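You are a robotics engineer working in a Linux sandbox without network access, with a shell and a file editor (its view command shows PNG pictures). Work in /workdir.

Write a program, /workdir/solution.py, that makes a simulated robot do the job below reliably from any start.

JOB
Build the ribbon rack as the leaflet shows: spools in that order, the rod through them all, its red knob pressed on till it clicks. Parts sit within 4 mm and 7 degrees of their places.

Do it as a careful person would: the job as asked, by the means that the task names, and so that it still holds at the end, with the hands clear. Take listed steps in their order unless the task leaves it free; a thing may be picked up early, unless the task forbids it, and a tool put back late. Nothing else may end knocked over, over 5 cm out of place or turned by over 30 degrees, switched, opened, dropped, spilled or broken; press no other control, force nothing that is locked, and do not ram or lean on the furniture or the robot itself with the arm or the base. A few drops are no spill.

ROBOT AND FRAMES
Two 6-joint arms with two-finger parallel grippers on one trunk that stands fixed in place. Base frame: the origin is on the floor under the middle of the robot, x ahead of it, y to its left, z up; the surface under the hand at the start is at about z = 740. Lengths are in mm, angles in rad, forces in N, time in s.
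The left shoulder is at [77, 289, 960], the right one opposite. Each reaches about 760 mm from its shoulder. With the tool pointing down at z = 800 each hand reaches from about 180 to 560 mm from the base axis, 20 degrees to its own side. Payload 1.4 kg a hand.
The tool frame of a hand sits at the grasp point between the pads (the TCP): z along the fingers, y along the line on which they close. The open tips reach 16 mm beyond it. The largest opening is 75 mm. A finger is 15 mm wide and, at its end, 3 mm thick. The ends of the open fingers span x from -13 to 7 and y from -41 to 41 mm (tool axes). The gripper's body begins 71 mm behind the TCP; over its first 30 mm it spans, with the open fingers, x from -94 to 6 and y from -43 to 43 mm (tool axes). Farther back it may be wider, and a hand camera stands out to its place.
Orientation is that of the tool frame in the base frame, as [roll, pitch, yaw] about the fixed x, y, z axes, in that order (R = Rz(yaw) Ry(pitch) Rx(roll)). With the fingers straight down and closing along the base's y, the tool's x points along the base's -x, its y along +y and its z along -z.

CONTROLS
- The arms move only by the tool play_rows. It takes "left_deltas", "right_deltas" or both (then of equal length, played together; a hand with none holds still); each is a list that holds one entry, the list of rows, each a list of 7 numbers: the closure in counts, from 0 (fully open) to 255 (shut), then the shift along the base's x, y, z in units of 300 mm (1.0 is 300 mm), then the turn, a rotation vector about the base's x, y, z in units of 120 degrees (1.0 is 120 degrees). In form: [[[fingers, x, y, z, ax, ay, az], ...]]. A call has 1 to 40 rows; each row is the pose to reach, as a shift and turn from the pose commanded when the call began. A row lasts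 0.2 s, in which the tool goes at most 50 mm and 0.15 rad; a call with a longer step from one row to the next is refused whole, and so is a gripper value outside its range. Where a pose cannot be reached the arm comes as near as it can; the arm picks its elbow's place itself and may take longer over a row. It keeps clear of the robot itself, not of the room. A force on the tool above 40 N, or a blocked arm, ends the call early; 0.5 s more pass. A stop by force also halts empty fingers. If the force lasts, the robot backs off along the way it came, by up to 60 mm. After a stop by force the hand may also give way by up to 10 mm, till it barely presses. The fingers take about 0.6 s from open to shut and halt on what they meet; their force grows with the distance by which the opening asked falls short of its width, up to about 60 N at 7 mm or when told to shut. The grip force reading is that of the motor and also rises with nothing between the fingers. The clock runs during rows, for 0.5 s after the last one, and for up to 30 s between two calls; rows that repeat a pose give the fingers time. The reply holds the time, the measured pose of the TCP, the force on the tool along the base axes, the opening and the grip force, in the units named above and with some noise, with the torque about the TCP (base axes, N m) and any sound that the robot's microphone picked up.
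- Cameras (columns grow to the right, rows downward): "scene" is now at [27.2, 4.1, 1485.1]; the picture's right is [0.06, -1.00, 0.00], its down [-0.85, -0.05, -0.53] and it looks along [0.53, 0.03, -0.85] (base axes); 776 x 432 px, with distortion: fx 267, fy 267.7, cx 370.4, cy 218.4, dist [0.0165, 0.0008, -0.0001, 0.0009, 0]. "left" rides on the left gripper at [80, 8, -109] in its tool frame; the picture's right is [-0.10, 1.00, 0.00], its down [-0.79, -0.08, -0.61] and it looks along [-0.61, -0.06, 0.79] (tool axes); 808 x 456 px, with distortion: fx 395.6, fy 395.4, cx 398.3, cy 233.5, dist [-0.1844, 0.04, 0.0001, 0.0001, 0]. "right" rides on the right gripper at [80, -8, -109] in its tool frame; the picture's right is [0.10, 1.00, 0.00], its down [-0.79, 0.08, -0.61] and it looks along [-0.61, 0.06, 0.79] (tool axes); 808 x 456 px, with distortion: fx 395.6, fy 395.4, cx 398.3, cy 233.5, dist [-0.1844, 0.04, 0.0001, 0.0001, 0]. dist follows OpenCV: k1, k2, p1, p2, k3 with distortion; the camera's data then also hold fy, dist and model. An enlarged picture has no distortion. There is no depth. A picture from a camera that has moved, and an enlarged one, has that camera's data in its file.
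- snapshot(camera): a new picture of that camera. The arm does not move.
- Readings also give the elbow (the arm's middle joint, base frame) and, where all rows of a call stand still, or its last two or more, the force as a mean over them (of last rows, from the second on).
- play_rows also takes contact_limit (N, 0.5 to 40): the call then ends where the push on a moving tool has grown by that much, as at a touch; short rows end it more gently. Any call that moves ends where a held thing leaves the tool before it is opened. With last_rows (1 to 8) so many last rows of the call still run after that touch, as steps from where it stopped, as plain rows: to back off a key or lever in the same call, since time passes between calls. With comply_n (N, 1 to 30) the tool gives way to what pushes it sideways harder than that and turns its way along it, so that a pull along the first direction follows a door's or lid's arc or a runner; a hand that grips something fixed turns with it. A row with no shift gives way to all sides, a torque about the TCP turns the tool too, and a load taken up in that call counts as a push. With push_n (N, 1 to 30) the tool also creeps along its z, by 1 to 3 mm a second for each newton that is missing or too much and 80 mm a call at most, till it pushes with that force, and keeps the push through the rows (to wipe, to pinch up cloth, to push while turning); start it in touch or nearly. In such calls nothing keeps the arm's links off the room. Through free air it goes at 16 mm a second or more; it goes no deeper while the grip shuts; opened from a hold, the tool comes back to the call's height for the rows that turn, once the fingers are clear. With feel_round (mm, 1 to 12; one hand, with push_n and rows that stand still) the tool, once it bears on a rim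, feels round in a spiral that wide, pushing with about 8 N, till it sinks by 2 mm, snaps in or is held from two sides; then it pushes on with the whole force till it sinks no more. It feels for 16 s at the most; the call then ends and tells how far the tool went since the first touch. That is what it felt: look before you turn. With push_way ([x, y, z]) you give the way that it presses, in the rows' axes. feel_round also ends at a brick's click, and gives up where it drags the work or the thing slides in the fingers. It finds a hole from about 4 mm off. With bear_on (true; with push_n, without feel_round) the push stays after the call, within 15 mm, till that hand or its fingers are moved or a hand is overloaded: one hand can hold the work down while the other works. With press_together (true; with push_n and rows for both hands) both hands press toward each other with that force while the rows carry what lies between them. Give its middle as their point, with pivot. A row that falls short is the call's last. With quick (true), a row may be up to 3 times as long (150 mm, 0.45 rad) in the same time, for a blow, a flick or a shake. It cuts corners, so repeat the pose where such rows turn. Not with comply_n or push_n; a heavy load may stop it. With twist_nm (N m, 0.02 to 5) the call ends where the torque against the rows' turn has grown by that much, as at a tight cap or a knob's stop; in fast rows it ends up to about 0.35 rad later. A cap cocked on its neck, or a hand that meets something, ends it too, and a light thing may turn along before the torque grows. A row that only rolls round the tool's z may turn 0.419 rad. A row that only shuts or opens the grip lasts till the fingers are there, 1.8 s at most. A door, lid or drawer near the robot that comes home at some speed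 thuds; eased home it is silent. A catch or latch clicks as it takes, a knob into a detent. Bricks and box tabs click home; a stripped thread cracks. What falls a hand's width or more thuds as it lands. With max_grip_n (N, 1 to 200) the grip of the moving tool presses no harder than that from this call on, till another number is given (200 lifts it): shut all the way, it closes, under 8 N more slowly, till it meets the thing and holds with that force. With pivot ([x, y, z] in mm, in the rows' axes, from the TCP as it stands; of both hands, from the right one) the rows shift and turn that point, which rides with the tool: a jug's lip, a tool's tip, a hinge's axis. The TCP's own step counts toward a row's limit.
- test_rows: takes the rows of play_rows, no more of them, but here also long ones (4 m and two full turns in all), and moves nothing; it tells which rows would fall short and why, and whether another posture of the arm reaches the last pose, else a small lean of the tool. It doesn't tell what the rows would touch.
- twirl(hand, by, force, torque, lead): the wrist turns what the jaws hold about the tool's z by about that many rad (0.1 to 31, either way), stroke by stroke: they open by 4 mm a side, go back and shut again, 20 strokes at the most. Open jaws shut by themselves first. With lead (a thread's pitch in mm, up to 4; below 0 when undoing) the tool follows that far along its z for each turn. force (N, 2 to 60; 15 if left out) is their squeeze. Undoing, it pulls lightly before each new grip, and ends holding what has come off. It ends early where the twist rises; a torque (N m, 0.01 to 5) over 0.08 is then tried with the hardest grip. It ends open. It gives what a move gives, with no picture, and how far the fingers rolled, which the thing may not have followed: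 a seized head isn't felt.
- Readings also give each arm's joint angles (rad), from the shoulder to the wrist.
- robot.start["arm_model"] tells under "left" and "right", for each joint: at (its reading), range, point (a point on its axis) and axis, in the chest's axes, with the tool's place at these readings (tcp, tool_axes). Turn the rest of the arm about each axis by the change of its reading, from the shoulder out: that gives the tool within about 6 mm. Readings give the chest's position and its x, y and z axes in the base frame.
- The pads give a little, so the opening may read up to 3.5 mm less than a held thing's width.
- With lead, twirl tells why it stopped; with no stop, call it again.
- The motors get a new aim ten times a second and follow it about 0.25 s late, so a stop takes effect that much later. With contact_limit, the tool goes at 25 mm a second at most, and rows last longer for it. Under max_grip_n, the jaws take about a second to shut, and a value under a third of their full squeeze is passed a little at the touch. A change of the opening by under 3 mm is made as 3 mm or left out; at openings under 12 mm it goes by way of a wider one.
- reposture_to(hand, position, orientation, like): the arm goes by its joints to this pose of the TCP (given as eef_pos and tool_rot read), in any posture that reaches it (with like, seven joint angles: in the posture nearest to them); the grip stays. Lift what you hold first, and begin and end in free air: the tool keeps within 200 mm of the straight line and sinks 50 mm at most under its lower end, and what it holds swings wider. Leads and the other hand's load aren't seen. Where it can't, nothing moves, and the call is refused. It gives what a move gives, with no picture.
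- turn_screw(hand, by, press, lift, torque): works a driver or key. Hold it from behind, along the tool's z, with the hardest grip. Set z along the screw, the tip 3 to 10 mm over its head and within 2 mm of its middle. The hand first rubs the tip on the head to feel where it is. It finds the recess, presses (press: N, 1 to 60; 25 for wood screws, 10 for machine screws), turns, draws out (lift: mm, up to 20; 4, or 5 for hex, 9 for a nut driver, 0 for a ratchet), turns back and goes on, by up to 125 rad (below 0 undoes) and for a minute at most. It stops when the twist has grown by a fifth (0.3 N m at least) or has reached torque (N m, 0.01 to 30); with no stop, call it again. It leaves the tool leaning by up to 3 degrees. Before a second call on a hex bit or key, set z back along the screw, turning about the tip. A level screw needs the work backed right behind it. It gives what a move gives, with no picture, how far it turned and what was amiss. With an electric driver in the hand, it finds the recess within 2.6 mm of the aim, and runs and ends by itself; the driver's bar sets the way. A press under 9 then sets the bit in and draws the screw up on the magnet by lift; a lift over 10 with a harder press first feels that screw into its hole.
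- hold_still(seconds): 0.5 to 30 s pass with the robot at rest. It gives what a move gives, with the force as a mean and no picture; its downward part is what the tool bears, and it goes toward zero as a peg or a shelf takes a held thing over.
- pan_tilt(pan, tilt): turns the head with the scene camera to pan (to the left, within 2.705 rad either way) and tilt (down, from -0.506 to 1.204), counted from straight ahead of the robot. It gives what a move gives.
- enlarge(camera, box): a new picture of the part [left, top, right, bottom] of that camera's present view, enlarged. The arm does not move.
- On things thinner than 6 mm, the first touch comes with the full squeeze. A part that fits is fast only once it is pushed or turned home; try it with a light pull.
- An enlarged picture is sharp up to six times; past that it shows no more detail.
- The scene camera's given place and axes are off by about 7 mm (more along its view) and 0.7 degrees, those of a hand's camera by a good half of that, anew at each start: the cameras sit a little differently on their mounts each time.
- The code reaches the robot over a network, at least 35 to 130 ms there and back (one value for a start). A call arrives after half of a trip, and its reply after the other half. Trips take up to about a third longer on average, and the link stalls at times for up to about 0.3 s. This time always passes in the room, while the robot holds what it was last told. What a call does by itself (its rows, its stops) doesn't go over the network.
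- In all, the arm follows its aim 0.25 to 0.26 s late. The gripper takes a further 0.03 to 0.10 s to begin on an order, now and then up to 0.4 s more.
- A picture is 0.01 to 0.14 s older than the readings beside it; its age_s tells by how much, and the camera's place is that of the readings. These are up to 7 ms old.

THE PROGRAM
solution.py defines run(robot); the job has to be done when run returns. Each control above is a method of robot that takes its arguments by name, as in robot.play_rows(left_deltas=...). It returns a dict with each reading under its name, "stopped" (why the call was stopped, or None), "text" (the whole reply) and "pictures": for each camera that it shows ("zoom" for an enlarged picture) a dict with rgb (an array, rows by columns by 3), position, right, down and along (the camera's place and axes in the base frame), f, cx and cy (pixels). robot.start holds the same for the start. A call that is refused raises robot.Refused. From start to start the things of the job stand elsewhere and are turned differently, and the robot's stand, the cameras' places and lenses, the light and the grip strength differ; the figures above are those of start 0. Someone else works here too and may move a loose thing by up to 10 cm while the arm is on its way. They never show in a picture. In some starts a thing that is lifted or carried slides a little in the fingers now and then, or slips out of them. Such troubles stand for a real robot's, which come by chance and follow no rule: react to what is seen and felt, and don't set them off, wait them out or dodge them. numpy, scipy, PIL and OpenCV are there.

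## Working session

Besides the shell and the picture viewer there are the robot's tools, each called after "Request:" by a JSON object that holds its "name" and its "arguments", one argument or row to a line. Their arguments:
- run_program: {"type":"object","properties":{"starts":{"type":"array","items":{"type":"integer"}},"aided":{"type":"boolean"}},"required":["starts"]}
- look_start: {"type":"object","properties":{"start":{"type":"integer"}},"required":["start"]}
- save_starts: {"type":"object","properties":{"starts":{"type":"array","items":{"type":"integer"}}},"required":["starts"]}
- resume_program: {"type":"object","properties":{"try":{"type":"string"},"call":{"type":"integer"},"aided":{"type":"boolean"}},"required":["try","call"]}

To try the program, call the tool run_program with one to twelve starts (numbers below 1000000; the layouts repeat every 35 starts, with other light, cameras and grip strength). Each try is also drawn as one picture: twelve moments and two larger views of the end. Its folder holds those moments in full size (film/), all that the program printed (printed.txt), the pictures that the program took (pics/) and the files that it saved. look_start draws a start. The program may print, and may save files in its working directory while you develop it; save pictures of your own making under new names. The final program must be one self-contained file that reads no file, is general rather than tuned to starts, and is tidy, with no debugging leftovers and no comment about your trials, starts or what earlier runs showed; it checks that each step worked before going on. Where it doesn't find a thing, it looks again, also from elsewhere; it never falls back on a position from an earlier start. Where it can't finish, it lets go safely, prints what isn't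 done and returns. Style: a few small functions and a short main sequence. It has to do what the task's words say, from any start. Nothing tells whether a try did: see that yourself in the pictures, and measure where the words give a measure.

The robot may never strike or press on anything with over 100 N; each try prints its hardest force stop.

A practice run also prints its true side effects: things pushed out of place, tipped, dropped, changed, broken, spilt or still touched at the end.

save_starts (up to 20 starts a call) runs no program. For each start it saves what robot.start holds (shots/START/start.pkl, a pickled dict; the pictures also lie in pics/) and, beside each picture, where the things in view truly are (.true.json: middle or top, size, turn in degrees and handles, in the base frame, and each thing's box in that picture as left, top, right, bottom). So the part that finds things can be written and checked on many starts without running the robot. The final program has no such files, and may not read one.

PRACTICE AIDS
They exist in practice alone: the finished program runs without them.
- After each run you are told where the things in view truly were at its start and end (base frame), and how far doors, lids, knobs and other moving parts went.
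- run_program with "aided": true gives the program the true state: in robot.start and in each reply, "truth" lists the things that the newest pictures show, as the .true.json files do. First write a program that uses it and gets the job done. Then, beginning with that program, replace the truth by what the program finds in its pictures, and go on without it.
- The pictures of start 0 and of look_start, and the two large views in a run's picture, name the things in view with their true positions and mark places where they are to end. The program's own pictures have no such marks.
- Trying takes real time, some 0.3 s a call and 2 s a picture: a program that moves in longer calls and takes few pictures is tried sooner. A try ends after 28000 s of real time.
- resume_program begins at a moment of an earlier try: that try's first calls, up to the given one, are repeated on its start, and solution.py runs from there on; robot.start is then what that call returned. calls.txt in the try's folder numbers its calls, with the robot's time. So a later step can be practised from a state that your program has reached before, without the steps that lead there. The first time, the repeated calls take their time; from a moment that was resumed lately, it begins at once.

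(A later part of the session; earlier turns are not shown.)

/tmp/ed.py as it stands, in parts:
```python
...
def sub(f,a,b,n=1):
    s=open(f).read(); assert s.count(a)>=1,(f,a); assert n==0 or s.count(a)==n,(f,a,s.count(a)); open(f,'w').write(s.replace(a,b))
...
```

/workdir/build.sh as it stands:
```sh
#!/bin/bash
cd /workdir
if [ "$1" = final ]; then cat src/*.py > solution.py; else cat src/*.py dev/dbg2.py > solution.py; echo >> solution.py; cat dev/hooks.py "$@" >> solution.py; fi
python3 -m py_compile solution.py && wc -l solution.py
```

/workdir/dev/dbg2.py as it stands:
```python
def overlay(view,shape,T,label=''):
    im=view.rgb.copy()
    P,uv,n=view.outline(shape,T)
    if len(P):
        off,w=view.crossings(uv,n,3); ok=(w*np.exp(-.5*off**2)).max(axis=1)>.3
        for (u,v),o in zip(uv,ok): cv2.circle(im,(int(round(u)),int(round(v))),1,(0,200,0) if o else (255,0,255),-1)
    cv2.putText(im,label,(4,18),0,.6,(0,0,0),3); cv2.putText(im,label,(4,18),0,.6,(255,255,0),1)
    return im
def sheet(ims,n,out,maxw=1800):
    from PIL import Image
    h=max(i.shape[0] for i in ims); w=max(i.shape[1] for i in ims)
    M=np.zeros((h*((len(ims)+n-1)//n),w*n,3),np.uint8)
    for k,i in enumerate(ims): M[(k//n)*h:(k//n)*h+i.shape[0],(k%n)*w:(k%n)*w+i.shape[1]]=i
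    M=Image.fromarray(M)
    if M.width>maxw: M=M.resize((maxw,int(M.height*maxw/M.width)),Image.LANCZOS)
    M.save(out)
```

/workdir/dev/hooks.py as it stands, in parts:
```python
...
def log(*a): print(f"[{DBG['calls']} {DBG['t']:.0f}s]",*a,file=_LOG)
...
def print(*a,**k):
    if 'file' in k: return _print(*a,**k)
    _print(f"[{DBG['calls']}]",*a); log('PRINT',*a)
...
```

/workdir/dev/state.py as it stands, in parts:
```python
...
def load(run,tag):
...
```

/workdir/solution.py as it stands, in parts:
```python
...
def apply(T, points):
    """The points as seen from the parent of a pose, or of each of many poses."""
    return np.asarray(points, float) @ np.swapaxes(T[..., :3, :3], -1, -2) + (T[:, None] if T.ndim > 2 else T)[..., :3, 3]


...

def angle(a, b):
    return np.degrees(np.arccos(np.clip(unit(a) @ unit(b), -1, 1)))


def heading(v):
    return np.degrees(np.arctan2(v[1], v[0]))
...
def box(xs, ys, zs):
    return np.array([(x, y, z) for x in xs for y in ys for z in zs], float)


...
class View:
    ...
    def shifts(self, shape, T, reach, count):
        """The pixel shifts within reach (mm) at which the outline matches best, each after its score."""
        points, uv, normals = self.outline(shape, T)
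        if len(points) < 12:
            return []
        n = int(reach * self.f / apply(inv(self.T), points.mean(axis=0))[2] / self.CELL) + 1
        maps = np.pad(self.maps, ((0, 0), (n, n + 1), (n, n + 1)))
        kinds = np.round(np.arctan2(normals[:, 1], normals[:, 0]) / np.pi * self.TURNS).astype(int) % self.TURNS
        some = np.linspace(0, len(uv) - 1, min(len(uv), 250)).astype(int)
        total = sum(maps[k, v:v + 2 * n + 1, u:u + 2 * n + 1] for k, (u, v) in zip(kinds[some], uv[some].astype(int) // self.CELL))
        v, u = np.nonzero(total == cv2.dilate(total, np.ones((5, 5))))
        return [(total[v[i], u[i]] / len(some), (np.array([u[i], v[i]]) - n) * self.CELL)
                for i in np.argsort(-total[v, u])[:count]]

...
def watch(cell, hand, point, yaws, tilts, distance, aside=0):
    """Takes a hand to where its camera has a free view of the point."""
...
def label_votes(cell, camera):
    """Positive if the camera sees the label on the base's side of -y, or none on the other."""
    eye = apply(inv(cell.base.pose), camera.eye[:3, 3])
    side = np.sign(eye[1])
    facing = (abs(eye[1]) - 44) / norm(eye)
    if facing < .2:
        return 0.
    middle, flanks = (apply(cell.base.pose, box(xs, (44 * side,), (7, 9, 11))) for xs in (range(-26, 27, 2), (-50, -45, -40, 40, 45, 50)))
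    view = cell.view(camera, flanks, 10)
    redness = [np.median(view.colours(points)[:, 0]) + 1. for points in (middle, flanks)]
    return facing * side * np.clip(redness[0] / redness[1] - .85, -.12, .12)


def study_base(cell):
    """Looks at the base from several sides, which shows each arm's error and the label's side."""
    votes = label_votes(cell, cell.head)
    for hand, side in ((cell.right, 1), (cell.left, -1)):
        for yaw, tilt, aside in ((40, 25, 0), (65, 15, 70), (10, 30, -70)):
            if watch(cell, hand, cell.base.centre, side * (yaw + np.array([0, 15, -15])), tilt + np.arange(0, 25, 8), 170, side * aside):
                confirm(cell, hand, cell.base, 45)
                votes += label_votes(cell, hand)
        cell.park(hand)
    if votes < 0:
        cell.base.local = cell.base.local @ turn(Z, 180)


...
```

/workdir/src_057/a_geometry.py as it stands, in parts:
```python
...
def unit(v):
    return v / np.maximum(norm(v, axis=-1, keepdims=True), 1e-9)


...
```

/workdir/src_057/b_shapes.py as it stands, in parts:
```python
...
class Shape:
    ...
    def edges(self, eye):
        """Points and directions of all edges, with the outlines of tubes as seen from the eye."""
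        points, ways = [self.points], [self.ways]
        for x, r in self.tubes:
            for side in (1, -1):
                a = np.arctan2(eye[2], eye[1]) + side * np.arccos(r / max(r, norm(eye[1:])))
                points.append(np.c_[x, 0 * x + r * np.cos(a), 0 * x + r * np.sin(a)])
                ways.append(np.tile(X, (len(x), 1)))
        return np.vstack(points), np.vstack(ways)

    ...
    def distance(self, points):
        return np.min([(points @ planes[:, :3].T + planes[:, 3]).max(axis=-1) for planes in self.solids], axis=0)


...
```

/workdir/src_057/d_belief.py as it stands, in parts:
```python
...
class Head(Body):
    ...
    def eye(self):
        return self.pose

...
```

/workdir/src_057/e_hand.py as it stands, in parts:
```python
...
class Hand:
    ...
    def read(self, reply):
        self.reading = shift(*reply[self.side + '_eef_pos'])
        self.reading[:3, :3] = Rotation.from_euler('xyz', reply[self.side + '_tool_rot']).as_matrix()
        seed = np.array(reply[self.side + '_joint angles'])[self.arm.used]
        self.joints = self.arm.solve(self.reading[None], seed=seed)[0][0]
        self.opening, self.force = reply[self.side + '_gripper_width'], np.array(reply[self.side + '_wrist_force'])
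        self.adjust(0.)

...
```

```bash
cd /workdir && cat /tmp/ed.py 2>/dev/null | head -30; ls runs | tail -25
```

```text
import re
def sub(f,a,b,n=1):
    s=open(f).read(); assert s.count(a)>=1,(f,a); assert n==0 or s.count(a)==n,(f,a,s.count(a)); open(f,'w').write(s.replace(a,b))
def between(f,a,b,new):
    s=open(f).read(); i=s.index(a); j=s.index(b,i) if b else len(s); open(f,'w').write(s[:i]+new+s[j:])
A,B,C,D,E_,F,G,H,M=['/workdir/src/'+x for x in ('a_geometry.py','b_shapes.py','c_pictures.py','d_belief.py','e_hand.py','f_cell.py','g_handling.py','h_steps.py','z_main.py')]
057_start66
057_start71
057_start72
057_start83
057_start86
058_start105
058_start106
058_start107
058_start108
058_start109
058_start110
058_start111
058_start112
058_start113
058_start114
058_start115
058_start116
059_start117
059_start118
059_start119
059_start120
059_start121
059_start122
059_start123
059_start124
```

```bash
cd /workdir && cat > dev/catches.py <<'E'
import sys,re,glob
for d in sorted(sum([glob.glob(f'/workdir/runs/{r}_*') for r in sys.argv[1:]],[])):
    try: L=open(d+'/log.txt').read().split('\n')
    except Exception: continue
    out=[];step=None;cur=None
    for i,l in enumerate(L):
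        m=re.search(r'>> (fit_\w+) ?(\S*)',l)
        if m: step=m.group(1); cur=[]; out.append((step+m.group(2),cur))
        if step=='fit_end' and "'contact_limit': 20" in l:
            for n in L[i+1:i+3]:
                m=re.search(r"= offset \('end', array\(\[([^\]]*)\]",n)
                if m: cur.append(round(float(m.group(1).split(',')[2]))); break
                if 'call' in n: break
        if step=='fit_knob' and "'contact_limit': 8" in l: cur.append('p')
    print(d.split('/')[-1],[(k,v) for k,v in out if v], L[-2][:14])
E
python3 dev/catches.py 058 059
```

```text
058_start105 [('fit_end1', [0]), ('fit_end-1', [0]), ('fit_knob', ['p', 'p'])] [579 672s] off
058_start106 [('fit_end1', [0]), ('fit_end-1', [0]), ('fit_knob', ['p', 'p'])] [535 622s] off
058_start107 [('fit_end1', [0]), ('fit_end-1', [0]), ('fit_knob', ['p', 'p'])] [512 568s] off
058_start108 [('fit_end1', [2]), ('fit_end-1', [0]), ('fit_knob', ['p', 'p'])] [548 645s] off
058_start109 [('fit_end1', [3]), ('fit_end-1', [0]), ('fit_knob', ['p', 'p'])] [508 616s] off
058_start110 [('fit_end1', [0]), ('fit_end-1', [9, 1]), ('fit_knob', ['p', 'p'])] [608 712s] off
058_start111 [('fit_end1', [0]), ('fit_end-1', [1]), ('fit_knob', ['p', 'p'])] [515 589s] off
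058_start112 [('fit_end1', [1]), ('fit_end-1', [0]), ('fit_knob', ['p', 'p'])] [533 623s] off
058_start113 [('fit_end1', [0]), ('fit_end-1', [0]), ('fit_knob', ['p', 'p'])] [526 589s] off
058_start114 [('fit_end1', [0]), ('fit_end-1', [1]), ('fit_knob', ['p', 'p'])] [538 629s] off
058_start115 [('fit_end1', [4]), ('fit_end-1', [1]), ('fit_knob', ['p', 'p'])] [474 526s] off
058_start116 [('fit_end1', [1]), ('fit_end-1', [0]), ('fit_knob', ['p', 'p'])] [514 595s] off
059_start117 [('fit_end1', [2]), ('fit_end-1', [0]), ('fit_knob', ['p', 'p'])] [622 769s] off
059_start118 [('fit_end1', [0]), ('fit_end-1', [1]), ('fit_knob', ['p', 'p'])] [552 645s] off
059_start119 [('fit_end1', [0]), ('fit_end-1', [9, 9, 9, 9, 9, 9, 9, 9]), ('fit_end-1', [9, 14, 1]), ('fit_knob', ['p', 'p'])] [767 874s] off
059_start120 [('fit_end1', [1]), ('fit_end-1', [1]), ('fit_knob', ['p', 'p'])] [604 730s] off
059_start121 [('fit_end1', [2]), ('fit_end-1', [1])] [557 651s] off
059_start122 [('fit_end1', [1]), ('fit_end-1', [1]), ('fit_knob', ['p', 'p'])] [563 628s] off
059_start123 [('fit_end1', [0]), ('fit_end-1', [2]), ('fit_knob', ['p', 'p'])] [578 665s] off
059_start124 [('fit_end1', [0]), ('fit_end-1', [0]), ('fit_knob', ['p', 'p'])] [509 576s] off
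```

```bash
cd /workdir && cat > /tmp/e1.py <<'E'
exec(open('/tmp/ed.py').read())
sub(B,'''        """Points and directions of all edges, with the outlines of tubes as seen from the eye."""
        points, ways = [self.points], [self.ways]
''','''        """Points and directions of the edges that the eye sees other than along a face, and of the outlines of tubes."""
        plain = self.distance(self.points + 8 * unit(eye - self.points)) > .7 if self.solids else slice(None)
        points, ways = [self.points[plain]], [self.ways[plain]]
''')
E
python3 /tmp/e1.py
cat >> dev/hooks.py <<'E'

_press_home=press_home
def press_home(cell,hand,place,cameras):
    L=hand.load.local
    log('INHAND y',round(float(L[1,3]),2),'axis',np.degrees(L[[0,2],0]*np.sign(L[1,0])))
    return _press_home(cell,hand,place,cameras)
E
./build.sh; grep -n "INHAND\|look.*end" runs/059_start119/log.txt | sed -n 1,60p
```

```text
1609 solution.py
53:[14 7s]  look 6 head end ok 0.81 0.74 [-11.9   5.    2.7  -0.8  -0.4   2. ] chi 1
66:[15 7s]  look 7 head end ok 0.79 0.79 [-5.1  6.6 -0.3  0.5  0.   3.3] chi 0
133:[68 96s]  look 24 right end ok 0.77 0.33 [ 1.7  0.8 -6.1  0.4 -0.1  1.7] chi 3
134:[70 97s]  look 25 right end ok 0.70 0.28 [-0.8  3.3  1.7  0.1  0.3  0.1] chi 10
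135:[72 99s]  look 26 right end ok 0.73 -0.36 [-0.3  0.2  0.5 -0.2 -0.5 -0.1] chi 2
136:[74 101s]  look 27 right end ok 0.74 -0.32 [ 0.8 -0.7  1.  -0.  -0.4 -0.1] chi 4
137:[76 102s]  look 28 right end ok 0.74 -0.50 [-0.5  0.7 -0.1 -0.  -0.2  0. ] chi 2
139:[82 113s]  look 29 left end ok 0.83 0.35 [ 2.1  2.1  2.  -0.7  0.2  0.3] chi 1
140:[83 113s]  look 30 right end ok 0.67 0.67 [-0.1 -0.6  0.4  0.7  0.3 -0.1] chi 2
142:[85 113s]  look 32 left end ok 0.84 0.84 [-0.1  0.1  0.1 -0.2 -0.1 -0. ] chi 0
144:[87 113s]  look 34 right end ok 0.65 0.65 [-0.  -0.   0.1  0.2  0.1 -0.1] chi 1
149:[92 122s]  look 36 left end ok 0.73 0.36 [ 2.2 -1.2  0.7 -0.3 -0.3 -0.1] chi 5
151:[94 122s]  look 38 right end ok 0.69 0.69 [-0.   0.   0.   0.1  0.  -0.1] chi 1
156:[98 128s]  look 40 left end ok 0.76 0.76 [ 0.2 -0.2 -0.2 -0.2 -0.   0.1] chi 1
158:[100 128s]  look 42 right end ok 0.68 0.68 [-0.   0.  -0.   0.1  0.  -0. ] chi 0
165:[108 138s]  look 44 left end ok 0.88 0.25 [ 0.   0.2 -0.   0.1  0.1  0. ] chi 0
167:[110 138s]  look 46 right end ok 0.62 0.62 [-0.1 -0.2 -0.2  0.   0.  -0.2] chi 1
174:[115 148s]  look 47 right end ok 0.82 0.30 [-3.3 -5.  -2.4 -0.9  0.1 -0.6] chi 4
175:[117 150s]  look 48 right end ok 0.77 -0.12 [-1.   0.4 -0.  -0.3 -0.2  0.1] chi 1
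176:[119 152s]  look 49 right end ok 0.75 -0.13 [0.2 0.3 0.1 0.2 0.5 0.1] chi 0
178:[125 164s]  look 50 left end ok 0.76 0.18 [-5.7  1.5 -9.1 -1.5 -0.8  1.2] chi 5
179:[126 164s]  look 51 right end ok 0.63 0.63 [-0.2  1.8  0.9  1.5  1.1  1.8] chi 19
182:[128 164s]  look 53 left end ok 0.81 0.81 [-0.1  0.1  0.1 -0.2 -0.1 -0.2] chi 1
184:[130 164s]  look 55 right end ok 0.65 0.65 [-0.1  0.1  0.   0.4  0.1  0.5] chi 9
188:[134 171s]  look 57 left end ok 0.75 0.23 [ 1.7 -0.8 -0.6 -0.  -0.1 -0.5] chi 6
190:[136 171s]  look 59 right end ok 0.66 0.66 [-0.1  0.1  0.   0.3  0.1  0.3] chi 7
194:[139 176s]  look 60 left end ok 0.85 -0.01 [-0.3 -0.3 -0.9 -0.5 -0.  -1.1] chi 3
195:[140 176s]  look 61 right end ok 0.67 0.67 [0.4 0.3 0.1 0.7 0.2 1.2] chi 11
198:[143 179s]  look 63 left end ok 0.73 0.21 [ 2.  -0.7  1.  -0.  -0.1 -0.5] chi 9
200:[145 179s]  look 65 right end ok 0.70 0.70 [-0.1  0.1 -0.1  0.2  0.   0.4] chi 5
205:[149 184s]  look 67 left end ok 0.74 0.42 [ 0.8 -1.3 -0.7 -0.2  0.  -0.4] chi 3
207:[151 184s]  look 69 right end ok 0.67 0.67 [-0.1  0.1 -0.   0.2  0.   0.3] chi 5
211:[154 189s]  look 70 left end ok 0.86 0.36 [-1.5  0.3 -1.6 -0.1  0.6 -1. ] chi 4
212:[155 189s]  look 71 right end ok 0.69 0.69 [ 0.8  0.2  0.6  0.2 -0.1  1.2] chi 10
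218:[161 197s]  look 73 left end ok 0.78 0.41 [ 0.9 -0.5  1.  -0.1 -0.2 -0.4] chi 2
220:[163 197s]  look 75 right end ok 0.70 0.70 [-0.1  0.1 -0.   0.1  0.   0.5] chi 6
224:[166 200s]  look 77 left end ok 0.75 0.16 [ 0.6 -1.  -0.9 -0.2  0.  -0.3] chi 4
226:[168 200s]  look 79 right end ok 0.67 0.67 [-0.1  0.1 -0.   0.2  0.   0.3] chi 5
230:[171 205s]  look 80 left end ok 0.84 0.08 [-0.  -0.4 -0.8 -0.6 -0.  -1.1] chi 3
231:[172 205s]  look 81 right end ok 0.69 0.64 [ 0.3  0.2 -0.   0.6  0.2  1.2] chi 11
237:[178 214s]  look 83 left end ok 0.80 0.46 [ 0.9 -0.7  0.3 -0.1  0.  -0.4] chi 2
239:[180 214s]  look 85 right end ok 0.70 0.70 [-0.1  0.1 -0.   0.2  0.1  0.4] chi 6
243:[183 217s]  look 87 left end ok 0.75 0.15 [ 0.5 -0.7 -0.6 -0.1  0.  -0.3] chi 3
245:[185 217s]  look 89 right end ok 0.69 0.69 [-0.1  0.1 -0.   0.2  0.   0.3] chi 5
249:[188 222s]  look 90 left end ok 0.83 -0.01 [-0.1 -0.4 -1.5 -0.7  0.  -1.2] chi 4
250:[189 222s]  look 91 right end ok 0.66 0.63 [0.4 0.3 0.2 0.6 0.2 1.3] chi 12
257:[195 230s]  look 93 left end ok 0.78 0.41 [ 1.  -0.4  1.   0.  -0.1 -0.5] chi 2
259:[197 230s]  look 95 right end ok 0.67 0.67 [-0.1  0.1 -0.   0.2  0.   0.5] chi 7
266:[203 240s]  look 97 left end ok 0.76 0.76 [ 0.5 -0.9 -1.6 -0.1  0.1 -0.4] chi 3
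268:[205 240s]  look 99 right end ok 0.65 0.65 [-0.1  0.1 -0.   0.2  0.1  0.3] chi 6
272:[208 244s]  look 101 left end ok 0.72 0.23 [ 0.7 -1.3 -0.4 -0.2  0.  -0.4] chi 6
274:[210 244s]  look 103 right end ok 0.66 0.66 [-0.1  0.1 -0.   0.2  0.   0.3] chi 5
278:[213 249s]  look 104 left end ok 0.84 0.32 [-0.1 -0.3 -1.2 -0.7  0.4 -1. ] chi 3
279:[214 249s]  look 105 right end ok 0.69 0.67 [ 0.6  0.2 -0.1  0.5  0.2  1.1] chi 10
282:[217 251s]  look 107 left end ok 0.78 0.21 [ 0.9 -0.5  0.6 -0.1 -0.  -0.4] chi 4
284:[219 251s]  look 109 right end ok 0.68 0.68 [-0.1  0.1 -0.   0.2  0.   0.4] chi 6
289:[223 257s]  look 111 left end ok 0.78 -0.03 [ 0.7 -0.9 -0.7 -0.1  0.1 -0.4] chi 3
291:[225 257s]  look 113 right end ok 0.68 0.68 [-0.1  0.1 -0.   0.2  0.   0.3] chi 5
298:[231 266s]  look 115 left end ok 0.75 -0.02 [ 1.2 -1.2 -1.2 -0.1  0.1 -0.5] chi 4
300:[233 266s]  look 117 right end ok 0.67 0.67 [-0.1  0.1 -0.   0.2  0.   0.3] chi 6
```

Request:
{"name": "run_program", "arguments": {
  "starts": [119,110,84,49,14,121,125,126],
  "aided": true
}}

```text
start 119: the program ran to its end; ended at 686 s after 558 calls; force stops 0; side effects: none; picture: runs/060_start119/film.png
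truly, at the start (base frame, mm): ribbon rack base middle [423.0, 160.0, 759.0], turned 144.0 degrees; red ribbon spool middle [476.0, 350.0, 773.0], turned 4.0 degrees; yellow ribbon spool middle [340.0, 442.0, 773.0], turned 4.0 degrees; teal ribbon spool middle [469.0, 450.0, 773.0], turned 4.0 degrees; purple ribbon spool middle [346.0, 342.0, 773.0], turned 4.0 degrees; white rack end middle [516.0, -78.0, 781.0], turned -97.0 degrees; white rack end middle [508.0, -137.0, 781.0], turned -97.0 degrees; wooden ribbon rod middle [370.0, -115.0, 760.0], turned -94.0 degrees; red end knob middle [451.0, -190.0, 754.0], turned -97.0 degrees; ribbon spool tray middle [408.0, 396.0, 749.0], turned -86.0 degrees; ribbon rod tray middle [439.0, -123.0, 748.0], turned -97.0 degrees; iron type holder middle [640.0, 390.0, 750.0], turned -90.0 degrees
truly, at the end (base frame, mm): ribbon rack base middle [408.0, 138.0, 759.0], turned -70.0 degrees; red ribbon spool middle [393.0, 177.0, 787.0], turned -160.0 degrees; yellow ribbon spool middle [403.0, 151.0, 787.0], turned 20.0 degrees; teal ribbon spool middle [413.0, 125.0, 787.0], turned -160.0 degrees; purple ribbon spool middle [422.0, 98.0, 787.0], turned 20.0 degrees; white rack end middle [428.0, 82.0, 781.0], turned -70.0 degrees; white rack end middle [388.0, 193.0, 781.0], turned -70.0 degrees; wooden ribbon rod middle [407.0, 139.0, 787.0], turned -160.0 degrees; red end knob middle [433.0, 67.0, 787.0], turned -160.0 degrees; ribbon spool tray middle [407.0, 396.0, 749.0], turned -86.0 degrees
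[56] Trouble: the base is not where it was expected.
[557] VERDICT good [1.1 0.6 0.6 0.7 1.2 1.5 0.6 0.5]

start 110: the program ran to its end; ended at 645 s after 536 calls; force stops 0; side effects: none; picture: runs/060_start110/film.png
truly, at the start (base frame, mm): ribbon rack base middle [558.0, 28.0, 759.0], turned 60.0 degrees; red ribbon spool middle [586.0, 231.0, 773.0], turned 4.0 degrees; yellow ribbon spool middle [450.0, 321.0, 773.0], turned 4.0 degrees; teal ribbon spool middle [579.0, 331.0, 773.0], turned 4.0 degrees; purple ribbon spool middle [457.0, 222.0, 773.0], turned 4.0 degrees; white rack end middle [587.0, -192.0, 781.0], turned -98.0 degrees; white rack end middle [579.0, -252.0, 781.0], turned -98.0 degrees; wooden ribbon rod middle [441.0, -228.0, 760.0], turned -94.0 degrees; red end knob middle [522.0, -305.0, 754.0], turned -98.0 degrees; ribbon spool tray middle [518.0, 276.0, 749.0], turned -86.0 degrees; ribbon rod tray middle [510.0, -238.0, 748.0], turned -98.0 degrees
truly, at the end (base frame, mm): ribbon rack base middle [448.0, 27.0, 759.0], turned -80.0 degrees; red ribbon spool middle [441.0, 69.0, 787.0], turned 10.0 degrees; yellow ribbon spool middle [446.0, 41.0, 788.0], turned 10.0 degrees; teal ribbon spool middle [450.0, 14.0, 788.0], turned -170.0 degrees; purple ribbon spool middle [455.0, -14.0, 787.0], turned 9.0 degrees; white rack end middle [458.0, -31.0, 781.0], turned -80.0 degrees; white rack end middle [438.0, 85.0, 781.0], turned -80.0 degrees; wooden ribbon rod middle [448.0, 29.0, 787.0], turned -170.0 degrees; red end knob middle [461.0, -46.0, 787.0], turned -170.0 degrees; ribbon spool tray middle [518.0, 276.0, 749.0], turned -86.0 degrees; ribbon rod tray middle [510.0, -238.0, 748.0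], turned -98.0 degrees
[535] VERDICT good [0.7 0.7 1.1 1.  1.4 1.1 0.3 0.3]

start 84: the program ran to its end; ended at 659 s after 549 calls; force stops 0; side effects: none; picture: runs/060_start84/film.png
truly, at the start (base frame, mm): ribbon rack base middle [423.0, 160.0, 759.0], turned 144.0 degrees; red ribbon spool middle [476.0, 350.0, 773.0], turned 4.0 degrees; yellow ribbon spool middle [340.0, 442.0, 773.0], turned 4.0 degrees; teal ribbon spool middle [469.0, 450.0, 773.0], turned 4.0 degrees; purple ribbon spool middle [346.0, 342.0, 773.0], turned 4.0 degrees; white rack end middle [516.0, -78.0, 781.0], turned -97.0 degrees; white rack end middle [508.0, -137.0, 781.0], turned -97.0 degrees; wooden ribbon rod middle [370.0, -115.0, 760.0], turned -94.0 degrees; red end knob middle [451.0, -190.0, 754.0], turned -97.0 degrees; ribbon spool tray middle [408.0, 396.0, 749.0], turned -86.0 degrees; ribbon rod tray middle [439.0, -123.0, 748.0], turned -97.0 degrees; iron type holder middle [640.0, 390.0, 750.0], turned -90.0 degrees
truly, at the end (base frame, mm): ribbon rack base middle [430.0, 132.0, 759.0], turned -70.0 degrees; red ribbon spool middle [415.0, 171.0, 788.0], turned 20.0 degrees; yellow ribbon spool middle [425.0, 145.0, 787.0], turned 20.0 degrees; teal ribbon spool middle [435.0, 118.0, 788.0], turned 20.0 degrees; purple ribbon spool middle [444.0, 92.0, 787.0], turned 20.0 degrees; white rack end middle [450.0, 76.0, 781.0], turned -70.0 degrees; white rack end middle [410.0, 187.0, 781.0], turned -70.0 degrees; wooden ribbon rod middle [429.0, 133.0, 787.0], turned 20.0 degrees; red end knob middle [455.0, 62.0, 787.0], turned -160.0 degrees; ribbon spool tray middle [408.0, 396.0, 749.0], turned -86.0 degrees
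[548] VERDICT good [1.1 0.6 0.9 0.7 1.2 1.1 0.6 0.5]

start 49: the program ran to its end; ended at 614 s after 517 calls; force stops 0; side effects: none; picture: runs/060_start49/film.png
truly, at the start (base frame, mm): ribbon rack base middle [423.0, 160.0, 759.0], turned 144.0 degrees; red ribbon spool middle [476.0, 350.0, 773.0], turned 4.0 degrees; yellow ribbon spool middle [340.0, 442.0, 773.0], turned 4.0 degrees; teal ribbon spool middle [469.0, 450.0, 773.0], turned 4.0 degrees; purple ribbon spool middle [346.0, 342.0, 773.0], turned 4.0 degrees; white rack end middle [516.0, -78.0, 781.0], turned -97.0 degrees; white rack end middle [508.0, -137.0, 781.0], turned -97.0 degrees; wooden ribbon rod middle [370.0, -115.0, 760.0], turned -94.0 degrees; red end knob middle [451.0, -191.0, 754.0], turned -97.0 degrees; ribbon spool tray middle [408.0, 396.0, 749.0], turned -86.0 degrees; ribbon rod tray middle [439.0, -124.0, 748.0], turned -97.0 degrees; iron type holder middle [640.0, 390.0, 750.0], turned -90.0 degrees
truly, at the end (base frame, mm): ribbon rack base middle [427.0, 133.0, 759.0], turned -70.0 degrees; red ribbon spool middle [412.0, 172.0, 788.0], turned -160.0 degrees; yellow ribbon spool middle [422.0, 146.0, 787.0], turned 20.0 degrees; teal ribbon spool middle [432.0, 120.0, 788.0], turned -160.0 degrees; purple ribbon spool middle [442.0, 94.0, 787.0], turned 20.0 degrees; white rack end middle [448.0, 77.0, 781.0], turned -69.0 degrees; white rack end middle [407.0, 188.0, 781.0], turned -70.0 degrees; wooden ribbon rod middle [427.0, 134.0, 787.0], turned -160.0 degrees; red end knob middle [453.0, 63.0, 787.0], turned -160.0 degrees; ribbon spool tray middle [408.0, 396.0, 749.0], turned -86.0 degrees
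[516] VERDICT good [1.1 0.6 0.6 1.1 1.1 1.1 1.  0.5]

start 14: the program ran to its end; ended at 631 s after 551 calls; force stops 0; side effects: none; picture: runs/060_start14/film.png
truly, at the start (base frame, mm): ribbon rack base middle [423.0, 160.0, 759.0], turned 144.0 degrees; red ribbon spool middle [476.0, 350.0, 773.0], turned 4.0 degrees; yellow ribbon spool middle [340.0, 442.0, 773.0], turned 4.0 degrees; teal ribbon spool middle [469.0, 450.0, 773.0], turned 4.0 degrees; purple ribbon spool middle [346.0, 342.0, 773.0], turned 4.0 degrees; white rack end middle [516.0, -78.0, 781.0], turned -97.0 degrees; white rack end middle [508.0, -137.0, 781.0], turned -97.0 degrees; wooden ribbon rod middle [370.0, -115.0, 760.0], turned -94.0 degrees; red end knob middle [451.0, -191.0, 754.0], turned -97.0 degrees; ribbon spool tray middle [408.0, 396.0, 749.0], turned -86.0 degrees; ribbon rod tray middle [439.0, -124.0, 748.0], turned -97.0 degrees
truly, at the end (base frame, mm): ribbon rack base middle [430.0, 134.0, 759.0], turned -70.0 degrees; red ribbon spool middle [416.0, 174.0, 788.0], turned 25.0 degrees; yellow ribbon spool middle [426.0, 147.0, 787.0], turned 20.0 degrees; teal ribbon spool middle [435.0, 122.0, 787.0], turned 20.0 degrees; purple ribbon spool middle [445.0, 95.0, 788.0], turned -159.0 degrees; white rack end middle [451.0, 79.0, 781.0], turned -70.0 degrees; white rack end middle [409.0, 190.0, 781.0], turned -70.0 degrees; wooden ribbon rod middle [430.0, 136.0, 787.0], turned 20.0 degrees; red end knob middle [456.0, 64.0, 787.0], turned -160.0 degrees; ribbon spool tray middle [408.0, 396.0, 749.0], turned -86.0 degrees
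[550] VERDICT good [0.7 1.  1.4 1.1 1.5 1.1 0.9 1. ]

start 121: the program ran to its end; ended at 680 s after 574 calls; force stops 0; side effects: none; picture: runs/060_start121/film.png
truly, at the start (base frame, mm): ribbon rack base middle [536.0, 19.0, 759.0], turned 149.0 degrees; red ribbon spool middle [513.0, 244.0, 773.0], turned -8.0 degrees; yellow ribbon spool middle [398.0, 362.0, 773.0], turned -8.0 degrees; teal ribbon spool middle [527.0, 343.0, 773.0], turned -8.0 degrees; purple ribbon spool middle [384.0, 263.0, 773.0], turned -8.0 degrees; white rack end middle [569.0, -197.0, 781.0], turned -92.0 degrees; white rack end middle [566.0, -257.0, 781.0], turned -92.0 degrees; wooden ribbon rod middle [427.0, -246.0, 760.0], turned -89.0 degrees; red end knob middle [514.0, -315.0, 754.0], turned -92.0 degrees; ribbon spool tray middle [456.0, 303.0, 749.0], turned -98.0 degrees; ribbon rod tray middle [496.0, -249.0, 748.0], turned -92.0 degrees; iron type holder middle [690.0, 290.0, 750.0], turned -90.0 degrees
truly, at the end (base frame, mm): ribbon rack base middle [388.0, 9.0, 759.0], turned -79.0 degrees; red ribbon spool middle [380.0, 50.0, 788.0], turned -169.0 degrees; yellow ribbon spool middle [385.0, 24.0, 787.0], turned 11.0 degrees; teal ribbon spool middle [391.0, -5.0, 787.0], turned 11.0 degrees; purple ribbon spool middle [396.0, -32.0, 787.0], turned 11.0 degrees; white rack end middle [399.0, -49.0, 781.0], turned -79.0 degrees; white rack end middle [376.0, 67.0, 781.0], turned -79.0 degrees; wooden ribbon rod middle [388.0, 11.0, 787.0], turned 11.0 degrees; red end knob middle [402.0, -64.0, 787.0], turned -169.0 degrees; ribbon spool tray middle [455.0, 303.0, 749.0], turned -98.0 degrees; ribbon rod tray middle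 [497.0, -249.0, 748.0], turned -92.0 degrees
[573] VERDICT good [0.8 1.3 0.6 0.8 1.4 1.  0.3 0.7]

start 125: the program ran to its end; ended at 651 s after 575 calls; force stops 0; side effects: none; picture: runs/060_start125/film.png
truly, at the start (base frame, mm): ribbon rack base middle [464.0, 132.0, 759.0], turned -37.0 degrees; yellow ribbon spool middle [404.0, 483.0, 773.0], turned -3.0 degrees; teal ribbon spool middle [533.0, 476.0, 773.0], turned -3.0 degrees; purple ribbon spool middle [399.0, 383.0, 773.0], turned -3.0 degrees; white rack end middle [523.0, -111.0, 781.0], turned -85.0 degrees; white rack end middle [529.0, -171.0, 781.0], turned -85.0 degrees; wooden ribbon rod middle [389.0, -179.0, 760.0], turned -82.0 degrees; red end knob middle [484.0, -235.0, 754.0], turned -85.0 degrees; ribbon spool tray middle [466.0, 429.0, 749.0], turned -93.0 degrees; ribbon rod tray middle [458.0, -173.0, 748.0], turned -85.0 degrees; iron type holder middle [690.0, 390.0, 750.0], turned -90.0 degrees
truly, at the end (base frame, mm): ribbon rack base middle [400.0, 84.0, 759.0], turned -69.0 degrees; red ribbon spool middle [385.0, 123.0, 787.0], turned -159.0 degrees; yellow ribbon spool middle [395.0, 97.0, 787.0], turned 21.0 degrees; teal ribbon spool middle [405.0, 70.0, 788.0], turned -159.0 degrees; purple ribbon spool middle [415.0, 45.0, 788.0], turned -159.0 degrees; white rack end middle [421.0, 29.0, 781.0], turned -69.0 degrees; white rack end middle [379.0, 138.0, 781.0], turned -69.0 degrees; wooden ribbon rod middle [399.0, 85.0, 787.0], turned -159.0 degrees; red end knob middle [427.0, 14.0, 787.0], turned -159.0 degrees; ribbon spool tray middle [466.0, 429.0, 749.0], turned -93.0 degrees; ribbon rod tray middle [458.0, -173.0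, 748.0], turned -85.0 degrees
[574] VERDICT good [0.8 0.5 1.  0.8 1.2 1.1 0.2 1.1]

start 126: the program ran to its end; ended at 584 s after 509 calls; force stops 0; side effects: none; picture: runs/060_start126/film.png
truly, at the start (base frame, mm): ribbon rack base middle [533.0, 27.0, 759.0], turned 33.0 degrees; red ribbon spool middle [511.0, 207.0, 773.0], turned -6.0 degrees; yellow ribbon spool middle [392.0, 320.0, 773.0], turned -6.0 degrees; teal ribbon spool middle [521.0, 306.0, 773.0], turned -6.0 degrees; purple ribbon spool middle [381.0, 220.0, 773.0], turned -6.0 degrees; white rack end middle [546.0, -146.0, 781.0], turned -91.0 degrees; white rack end middle [545.0, -206.0, 781.0], turned -91.0 degrees; wooden ribbon rod middle [405.0, -197.0, 760.0], turned -88.0 degrees; red end knob middle [493.0, -265.0, 754.0], turned -91.0 degrees; ribbon spool tray middle [451.0, 263.0, 749.0], turned -96.0 degrees; ribbon rod tray middle [475.0, -199.0, 748.0], turned -91.0 degrees
truly, at the end (base frame, mm): ribbon rack base middle [384.0, 47.0, 759.0], turned -81.0 degrees; red ribbon spool middle [377.0, 89.0, 787.0], turned 10.0 degrees; yellow ribbon spool middle [381.0, 61.0, 788.0], turned -171.0 degrees; teal ribbon spool middle [386.0, 33.0, 787.0], turned 9.0 degrees; purple ribbon spool middle [390.0, 6.0, 788.0], turned -171.0 degrees; white rack end middle [393.0, -11.0, 781.0], turned -81.0 degrees; white rack end middle [374.0, 105.0, 781.0], turned -81.0 degrees; wooden ribbon rod middle [384.0, 48.0, 787.0], turned -171.0 degrees; red end knob middle [396.0, -26.0, 787.0], turned -171.0 degrees; ribbon spool tray middle [451.0, 263.0, 749.0], turned -96.0 degrees
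[508] VERDICT good [0.6 0.9 0.5 1.2 1.  1.2 0.4 0.8]
```

```bash
cd /workdir && python3 dev/catches.py 060; grep -h INHAND runs/060_*/log.txt; grep -c FAIL runs/060_*/log.txt;  grep -c FAIL runs/058_*/log.txt
```

```text
060_start110 [('fit_end1', [0]), ('fit_end-1', [0]), ('fit_knob', ['p', 'p'])] [535 640s] off
060_start119 [('fit_end1', [0]), ('fit_end-1', [1]), ('fit_knob', ['p', 'p'])] [557 681s] off
060_start121 [('fit_end1', [0]), ('fit_end-1', [1]), ('fit_knob', ['p', 'p'])] [573 676s] off
060_start125 [('fit_end1', [0]), ('fit_end-1', [0]), ('fit_knob', ['p', 'p'])] [574 647s] off
060_start126 [('fit_end1', [0]), ('fit_end-1', [0]), ('fit_knob', ['p', 'p'])] [508 580s] off
060_start14 [('fit_end1', [0]), ('fit_end-1', [0]), ('fit_knob', ['p', 'p'])] [550 626s] off
060_start49 [('fit_end1', [1]), ('fit_end-1', [0]), ('fit_knob', ['p', 'p'])] [516 610s] off
060_start84 [('fit_end1', [1]), ('fit_end-1', [0]), ('fit_knob', ['p', 'p'])] [548 654s] off
[127 176s] INHAND y -0.1 axis [0.2 0.6]
[169 228s] INHAND y 0.02 axis [0.3 0.4]
[113 158s] INHAND y 0.02 axis [0.  0.4]
[169 228s] INHAND y 0.1 axis [0.2 0.1]
[118 162s] INHAND y -0.02 axis [0.2 0.3]
[176 231s] INHAND y 0.0 axis [0.2 0.2]
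[93 118s] INHAND y -0.06 axis [0.1 0.2]
[149 181s] INHAND y -0.01 axis [0.3 0.6]
[85 118s] INHAND y 0.04 axis [0.2 0.3]
[131 169s] INHAND y 0.06 axis [0.2 0.1]
[96 123s] INHAND y -0.12 axis [0.1 0.6]
[151 187s] INHAND y 0.1 axis [ 0.4 -0.1]
[97 131s] INHAND y 0.0 axis [0.3 0.5]
[144 181s] INHAND y 0.11 axis [0.5 0.2]
[94 124s] INHAND y 0.06 axis [0.1 0.3]
[155 199s] INHAND y 0.22 axis [0.5 0. ]
runs/060_start110/log.txt:15
runs/060_start119/log.txt:10
runs/060_start121/log.txt:13
runs/060_start125/log.txt:9
runs/060_start126/log.txt:2
runs/060_start14/log.txt:8
runs/060_start49/log.txt:8
runs/060_start84/log.txt:6
runs/058_start105/log.txt:22
runs/058_start106/log.txt:10
runs/058_start107/log.txt:8
runs/058_start108/log.txt:6
runs/058_start109/log.txt:6
runs/058_start110/log.txt:28
runs/058_start111/log.txt:3
runs/058_start112/log.txt:4
runs/058_start113/log.txt:10
runs/058_start114/log.txt:1
runs/058_start115/log.txt:5
runs/058_start116/log.txt:3
```

View /workdir/runs/060_start126/film.png

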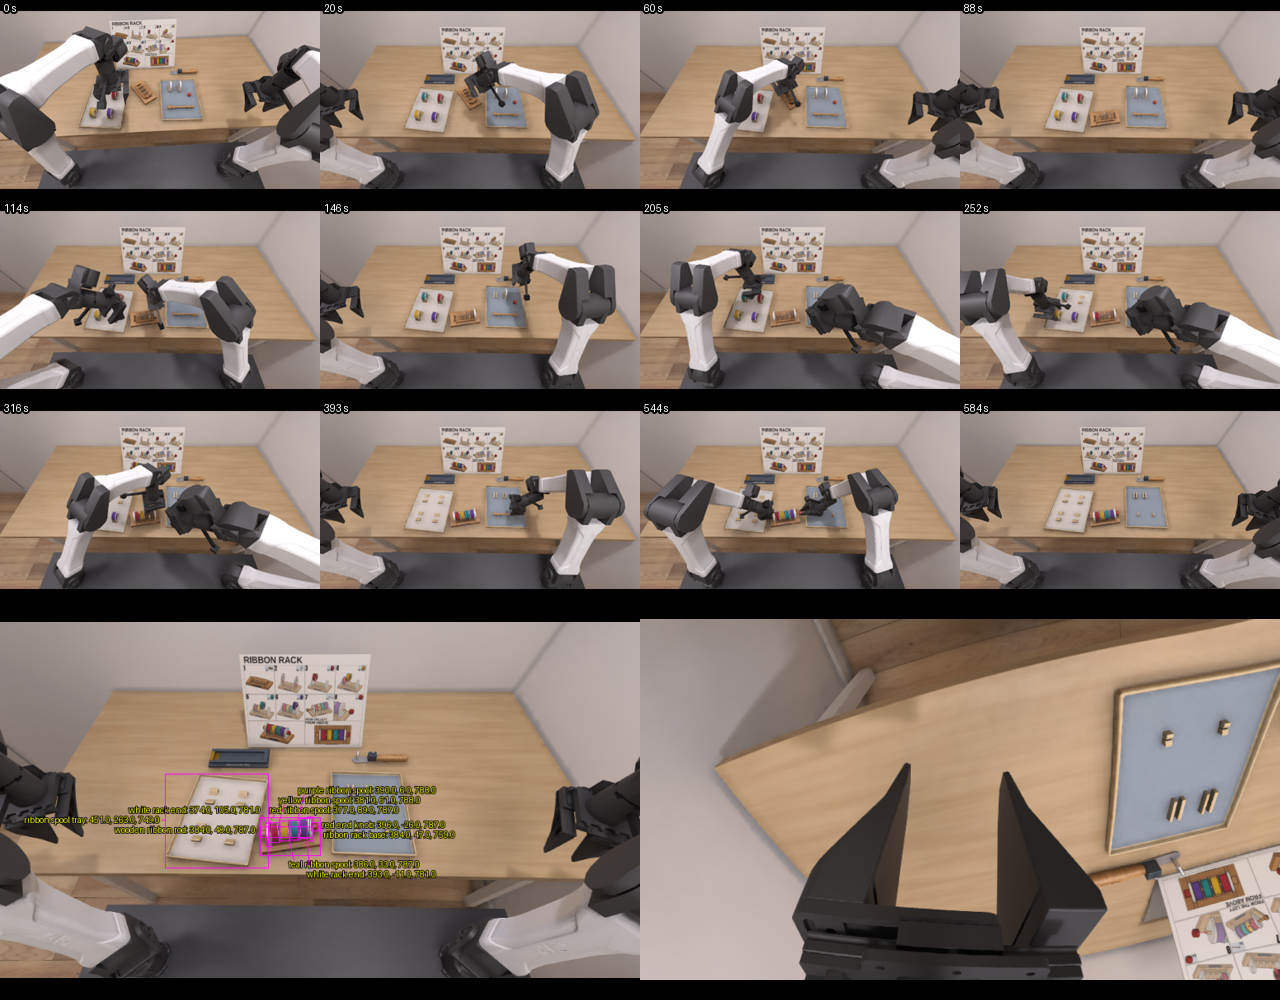

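```bash
cd /workdir && cp -r src src_060 && ./build.sh final && awk '{ if (length($0) > 130) print FILENAME": "FNR": "length($0) }' solution.py; python3 -m pyflakes solution.py 2>&1 | head; grep -n "open(\|pickle\|truth\|imwrite\|DBG\|start [0-9]" solution.py; python3 - <<'E'
import ast,re,collections
s=open('/workdir/solution.py').read(); t=ast.parse(s)
names=[n.name for n in ast.walk(t) if isinstance(n,(ast.FunctionDef,ast.ClassDef))]+[x.id for n in t.body if isinstance(n,ast.Assign) for g in n.targets for x in ast.walk(g) if isinstance(x,ast.Name)]
print([n for n in set(names) if len(re.findall(r'\b'+n+r'\b',s))<2])
print(sorted([(n.end_lineno-n.lineno+1,n.name) for n in ast.walk(t) if isinstance(n,ast.FunctionDef)])[::-1][:10])
E
ls runs/060_start126
```

```text
1454 solution.py
solution.py: 352: 131
solution.py: 1137: 138
solution.py: 1148: 137
python3.13: No module named pyflakes
['run', 'angle']
[(25, 'fit_spool'), (25, 'fit_rod'), (24, 'base_shape'), (22, 'fit_knob'), (22, 'fetch'), (21, 'work_place'), (21, 'slip_on'), (21, 'fit_end'), (18, 'fit'), (17, 'effort')]
calls.txt
film
film.png
log.txt
looks
overview37.png
overview8.png
pics
printed.txt
solution.py
states
```

```bash
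cd /workdir && cat > /tmp/e2.py <<'E'
exec(open('/tmp/ed.py').read())
sub(A,'''def angle(a, b):
    return np.degrees(np.arccos(np.clip(unit(a) @ unit(b), -1, 1)))


''','')
sub(C,'''        total = sum(maps[k, v:v + 2 * n + 1, u:u + 2 * n + 1] for k, (u, v) in zip(kinds[some], uv[some].astype(int) // self.CELL))
''','''        cells = uv[some].astype(int) // self.CELL
        total = sum(maps[k, v:v + 2 * n + 1, u:u + 2 * n + 1] for k, (u, v) in zip(kinds[some], cells))
''')
sub(H,'''    middle, flanks = (apply(cell.base.pose, box(xs, (44 * side,), (7, 9, 11))) for xs in (range(-26, 27, 2), (-50, -45, -40, 40, 45, 50)))
''','''    middle, flanks = (apply(cell.base.pose, box(xs, (44 * side,), (7, 9, 11)))
                      for xs in (range(-26, 27, 2), (-50, -45, -40, 40, 45, 50)))
''')
sub(H,'''            if watch(cell, hand, cell.base.centre, side * (yaw + np.array([0, 15, -15])), tilt + np.arange(0, 25, 8), 170, side * aside):
''','''            yaws, tilts = side * (yaw + np.array([0, 15, -15])), tilt + np.arange(0, 25, 8)
            if watch(cell, hand, cell.base.centre, yaws, tilts, 170, side * aside):
''')
E
python3 /tmp/e2.py && ./build.sh final && awk '{ if (length($0) > 122) print FNR": "$0 }' solution.py; grep -n "^[A-Za-z_, ]* = " solution.py | head -40
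```

```text
1453 solution.py
368:                 step = np.linalg.solve(H, J.T @ (trust * (w * offsets).sum(axis=1) / (total + 1e-9)) - prior @ gap(T, expected))
388:             starts = [(score, pixels, T, pose) for T, pose in guesses for score, pixels in self.shifts(shape, T, reach, 3)]
508:             T = shift(0, 0, surface - apply(rest, self.shape.corners)[:, 2].min()) @ shift(*-apply(rest, self.middle)[:2]) @ rest
729:         self.ends = [Part(self.belief, 'end', 'white', end_shape(), (350, 6000), [(level, 180), (up, 360), (aside, 360)], EVEN)
734:         self.knob = Part(self.belief, 'knob', 'red', knob_shape(), (200, 800), [(up, 1), (down, 1), (level, 360)], ROUND, .65)
754:         """A bound for the score of a part sought far: it has to show its colour and all its sides, apart from the others."""
798:         for area, pixel in blobs(colours[part.colour]) + (blobs(colours['wood'] | colours['table']) if part is self.rod else []):
811:         guesses = [(part.lying(spot, TRAY - 1), (30, 30, 5, 3, 3, 10)) for spot in spots] + [([part.pose], (30, 30, 5, 3, 3, 10))]
966:     plan = min((choose(cell, hand, part, grips, min(75, part.shape.width(grips[0]) + spare), places, detours + 50 / spare, TABLE)
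981:     places = np.concatenate([part.lying(spot, TABLE) for spot in apply(cell.base.pose, box((-60, 0, 60), (-100, 100), (0,)))])
1005:         later = effort(cell, hand, places[:, None, None] @ part.turns[:, None] @ grips, opening, part, TABLE).min(axis=(1, 2))
1167:     spots = np.array([shift(x, y, TABLE + FEET) @ turn(Z, yaw) for x in np.arange(max(front, 380), max(front, 380) + 50, 20)
1171:         footprint = box(np.linspace(-85 - margin, 85 + margin, 25), np.linspace(-44 - margin / 2, 44 + margin / 2, 9), (0,))
1178:                         (cell.left, shift(-70, 0, AXIS) @ HEAD_GRIP[None]), (cell.right, shift(65, 0, AXIS) @ KNOB_GRIPS[:1])):
1448:              *[(f'spool {k + 1}', fit_spool, k) for k in range(4)], ('rod', fit_rod), ('knob', fit_knob), ('last look', inspect)]
16:inv, norm = np.linalg.inv, np.linalg.norm
17:X, Y, Z = np.eye(3)
19:TABLE, TRAY, RIM = 740., 746., 758.       # heights of the table, a tray's floor and its rim
20:TRUNK = (183., 878.)                      # how far ahead and how high the robot's own body reaches
21:CLEAR = 895.                              # height at which a hand and its load pass over everything
22:FEET, AXIS = 2., 46.                      # height of the base's feet, and of the rod's axis above them
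23:SLOT, PITCH = 59., 28.25                  # half the distance of the ends; distance of the spools
24:ROD, HEAD = 141., 17.                     # lengths of the rod's shaft and head
25:TIP = ROD - SLOT - 4                      # where the rod's tip is when its head lies against the rack
26:PAD = np.array([-1.5, 0, 9])              # the middle of the pads in the tool frame
36:    motion = np.asarray(motion, float)
37:    T = np.tile(np.eye(4), motion.shape[:-1] + (1, 1))
52:    R = goal[..., :3, :3] @ np.swapaxes(T[..., :3, :3], -1, -2)
63:    steps = []
65:        way = gap(goal, start)
66:        n = int(max(norm(way[:3]) / step, norm(way[3:]) / swing)) + 1
73:    R = T[:3, :3]
96:    T = shift(*picture['position'])
109:    SPACING = 1.5
116:        n = max(least, round(length / self.SPACING))
123:        corners = np.array(corners, float)
125:            t = self.steps(norm(b - a))
129:        a = arc * self.steps(arc * r, 28)
140:        a = np.linspace(0, 2 * np.pi, 20, endpoint=False)
145:        plain = self.distance(self.points + 8 * unit(eye - self.points)) > .7 if self.solids else slice(None)
146:        points, ways = [self.points[plain]], [self.ways[plain]]
149:                a = np.arctan2(eye[2], eye[1]) + side * np.arccos(r / max(r, norm(eye[1:])))
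155:        hidden = np.zeros(len(points), bool)
157:            a = points @ planes[:, :3].T + planes[:, 3] - grow
158:            b = planes[:, :3] @ eye + planes[:, 3] - grow
159:            t = a / np.where(abs(a - b) < 1e-9, 1e-9, a - b)
160:            enter = np.where(a > 0, np.where(b > 0, 2, t), 0).max(axis=1)
166:        between = box((-6, -3, 0, 3, 6), np.arange(-40, 40, .25), (-6, -3, 0, 3, 6))
167:        inside = between[self.distance(apply(hold, PAD + between)) < 0, 1]
175:    s = Shape()
181:        rail = [(a * 28.75, 16), (a * 28.75, 29.6), (a * 23.7, 29.6), (a * 8.1, 18.65)]
201:    s = Shape()
202:    arch = [(28 * np.cos(a), 28 * np.sin(a)) for a in np.linspace(0, np.pi, 15)]
206:    foot = [(28, 0), (28, -30), (20, -30), (20, -42), (-20, -42), (-20, -30), (-28, -30), (-28, 0)]
217:    s = Shape()
```

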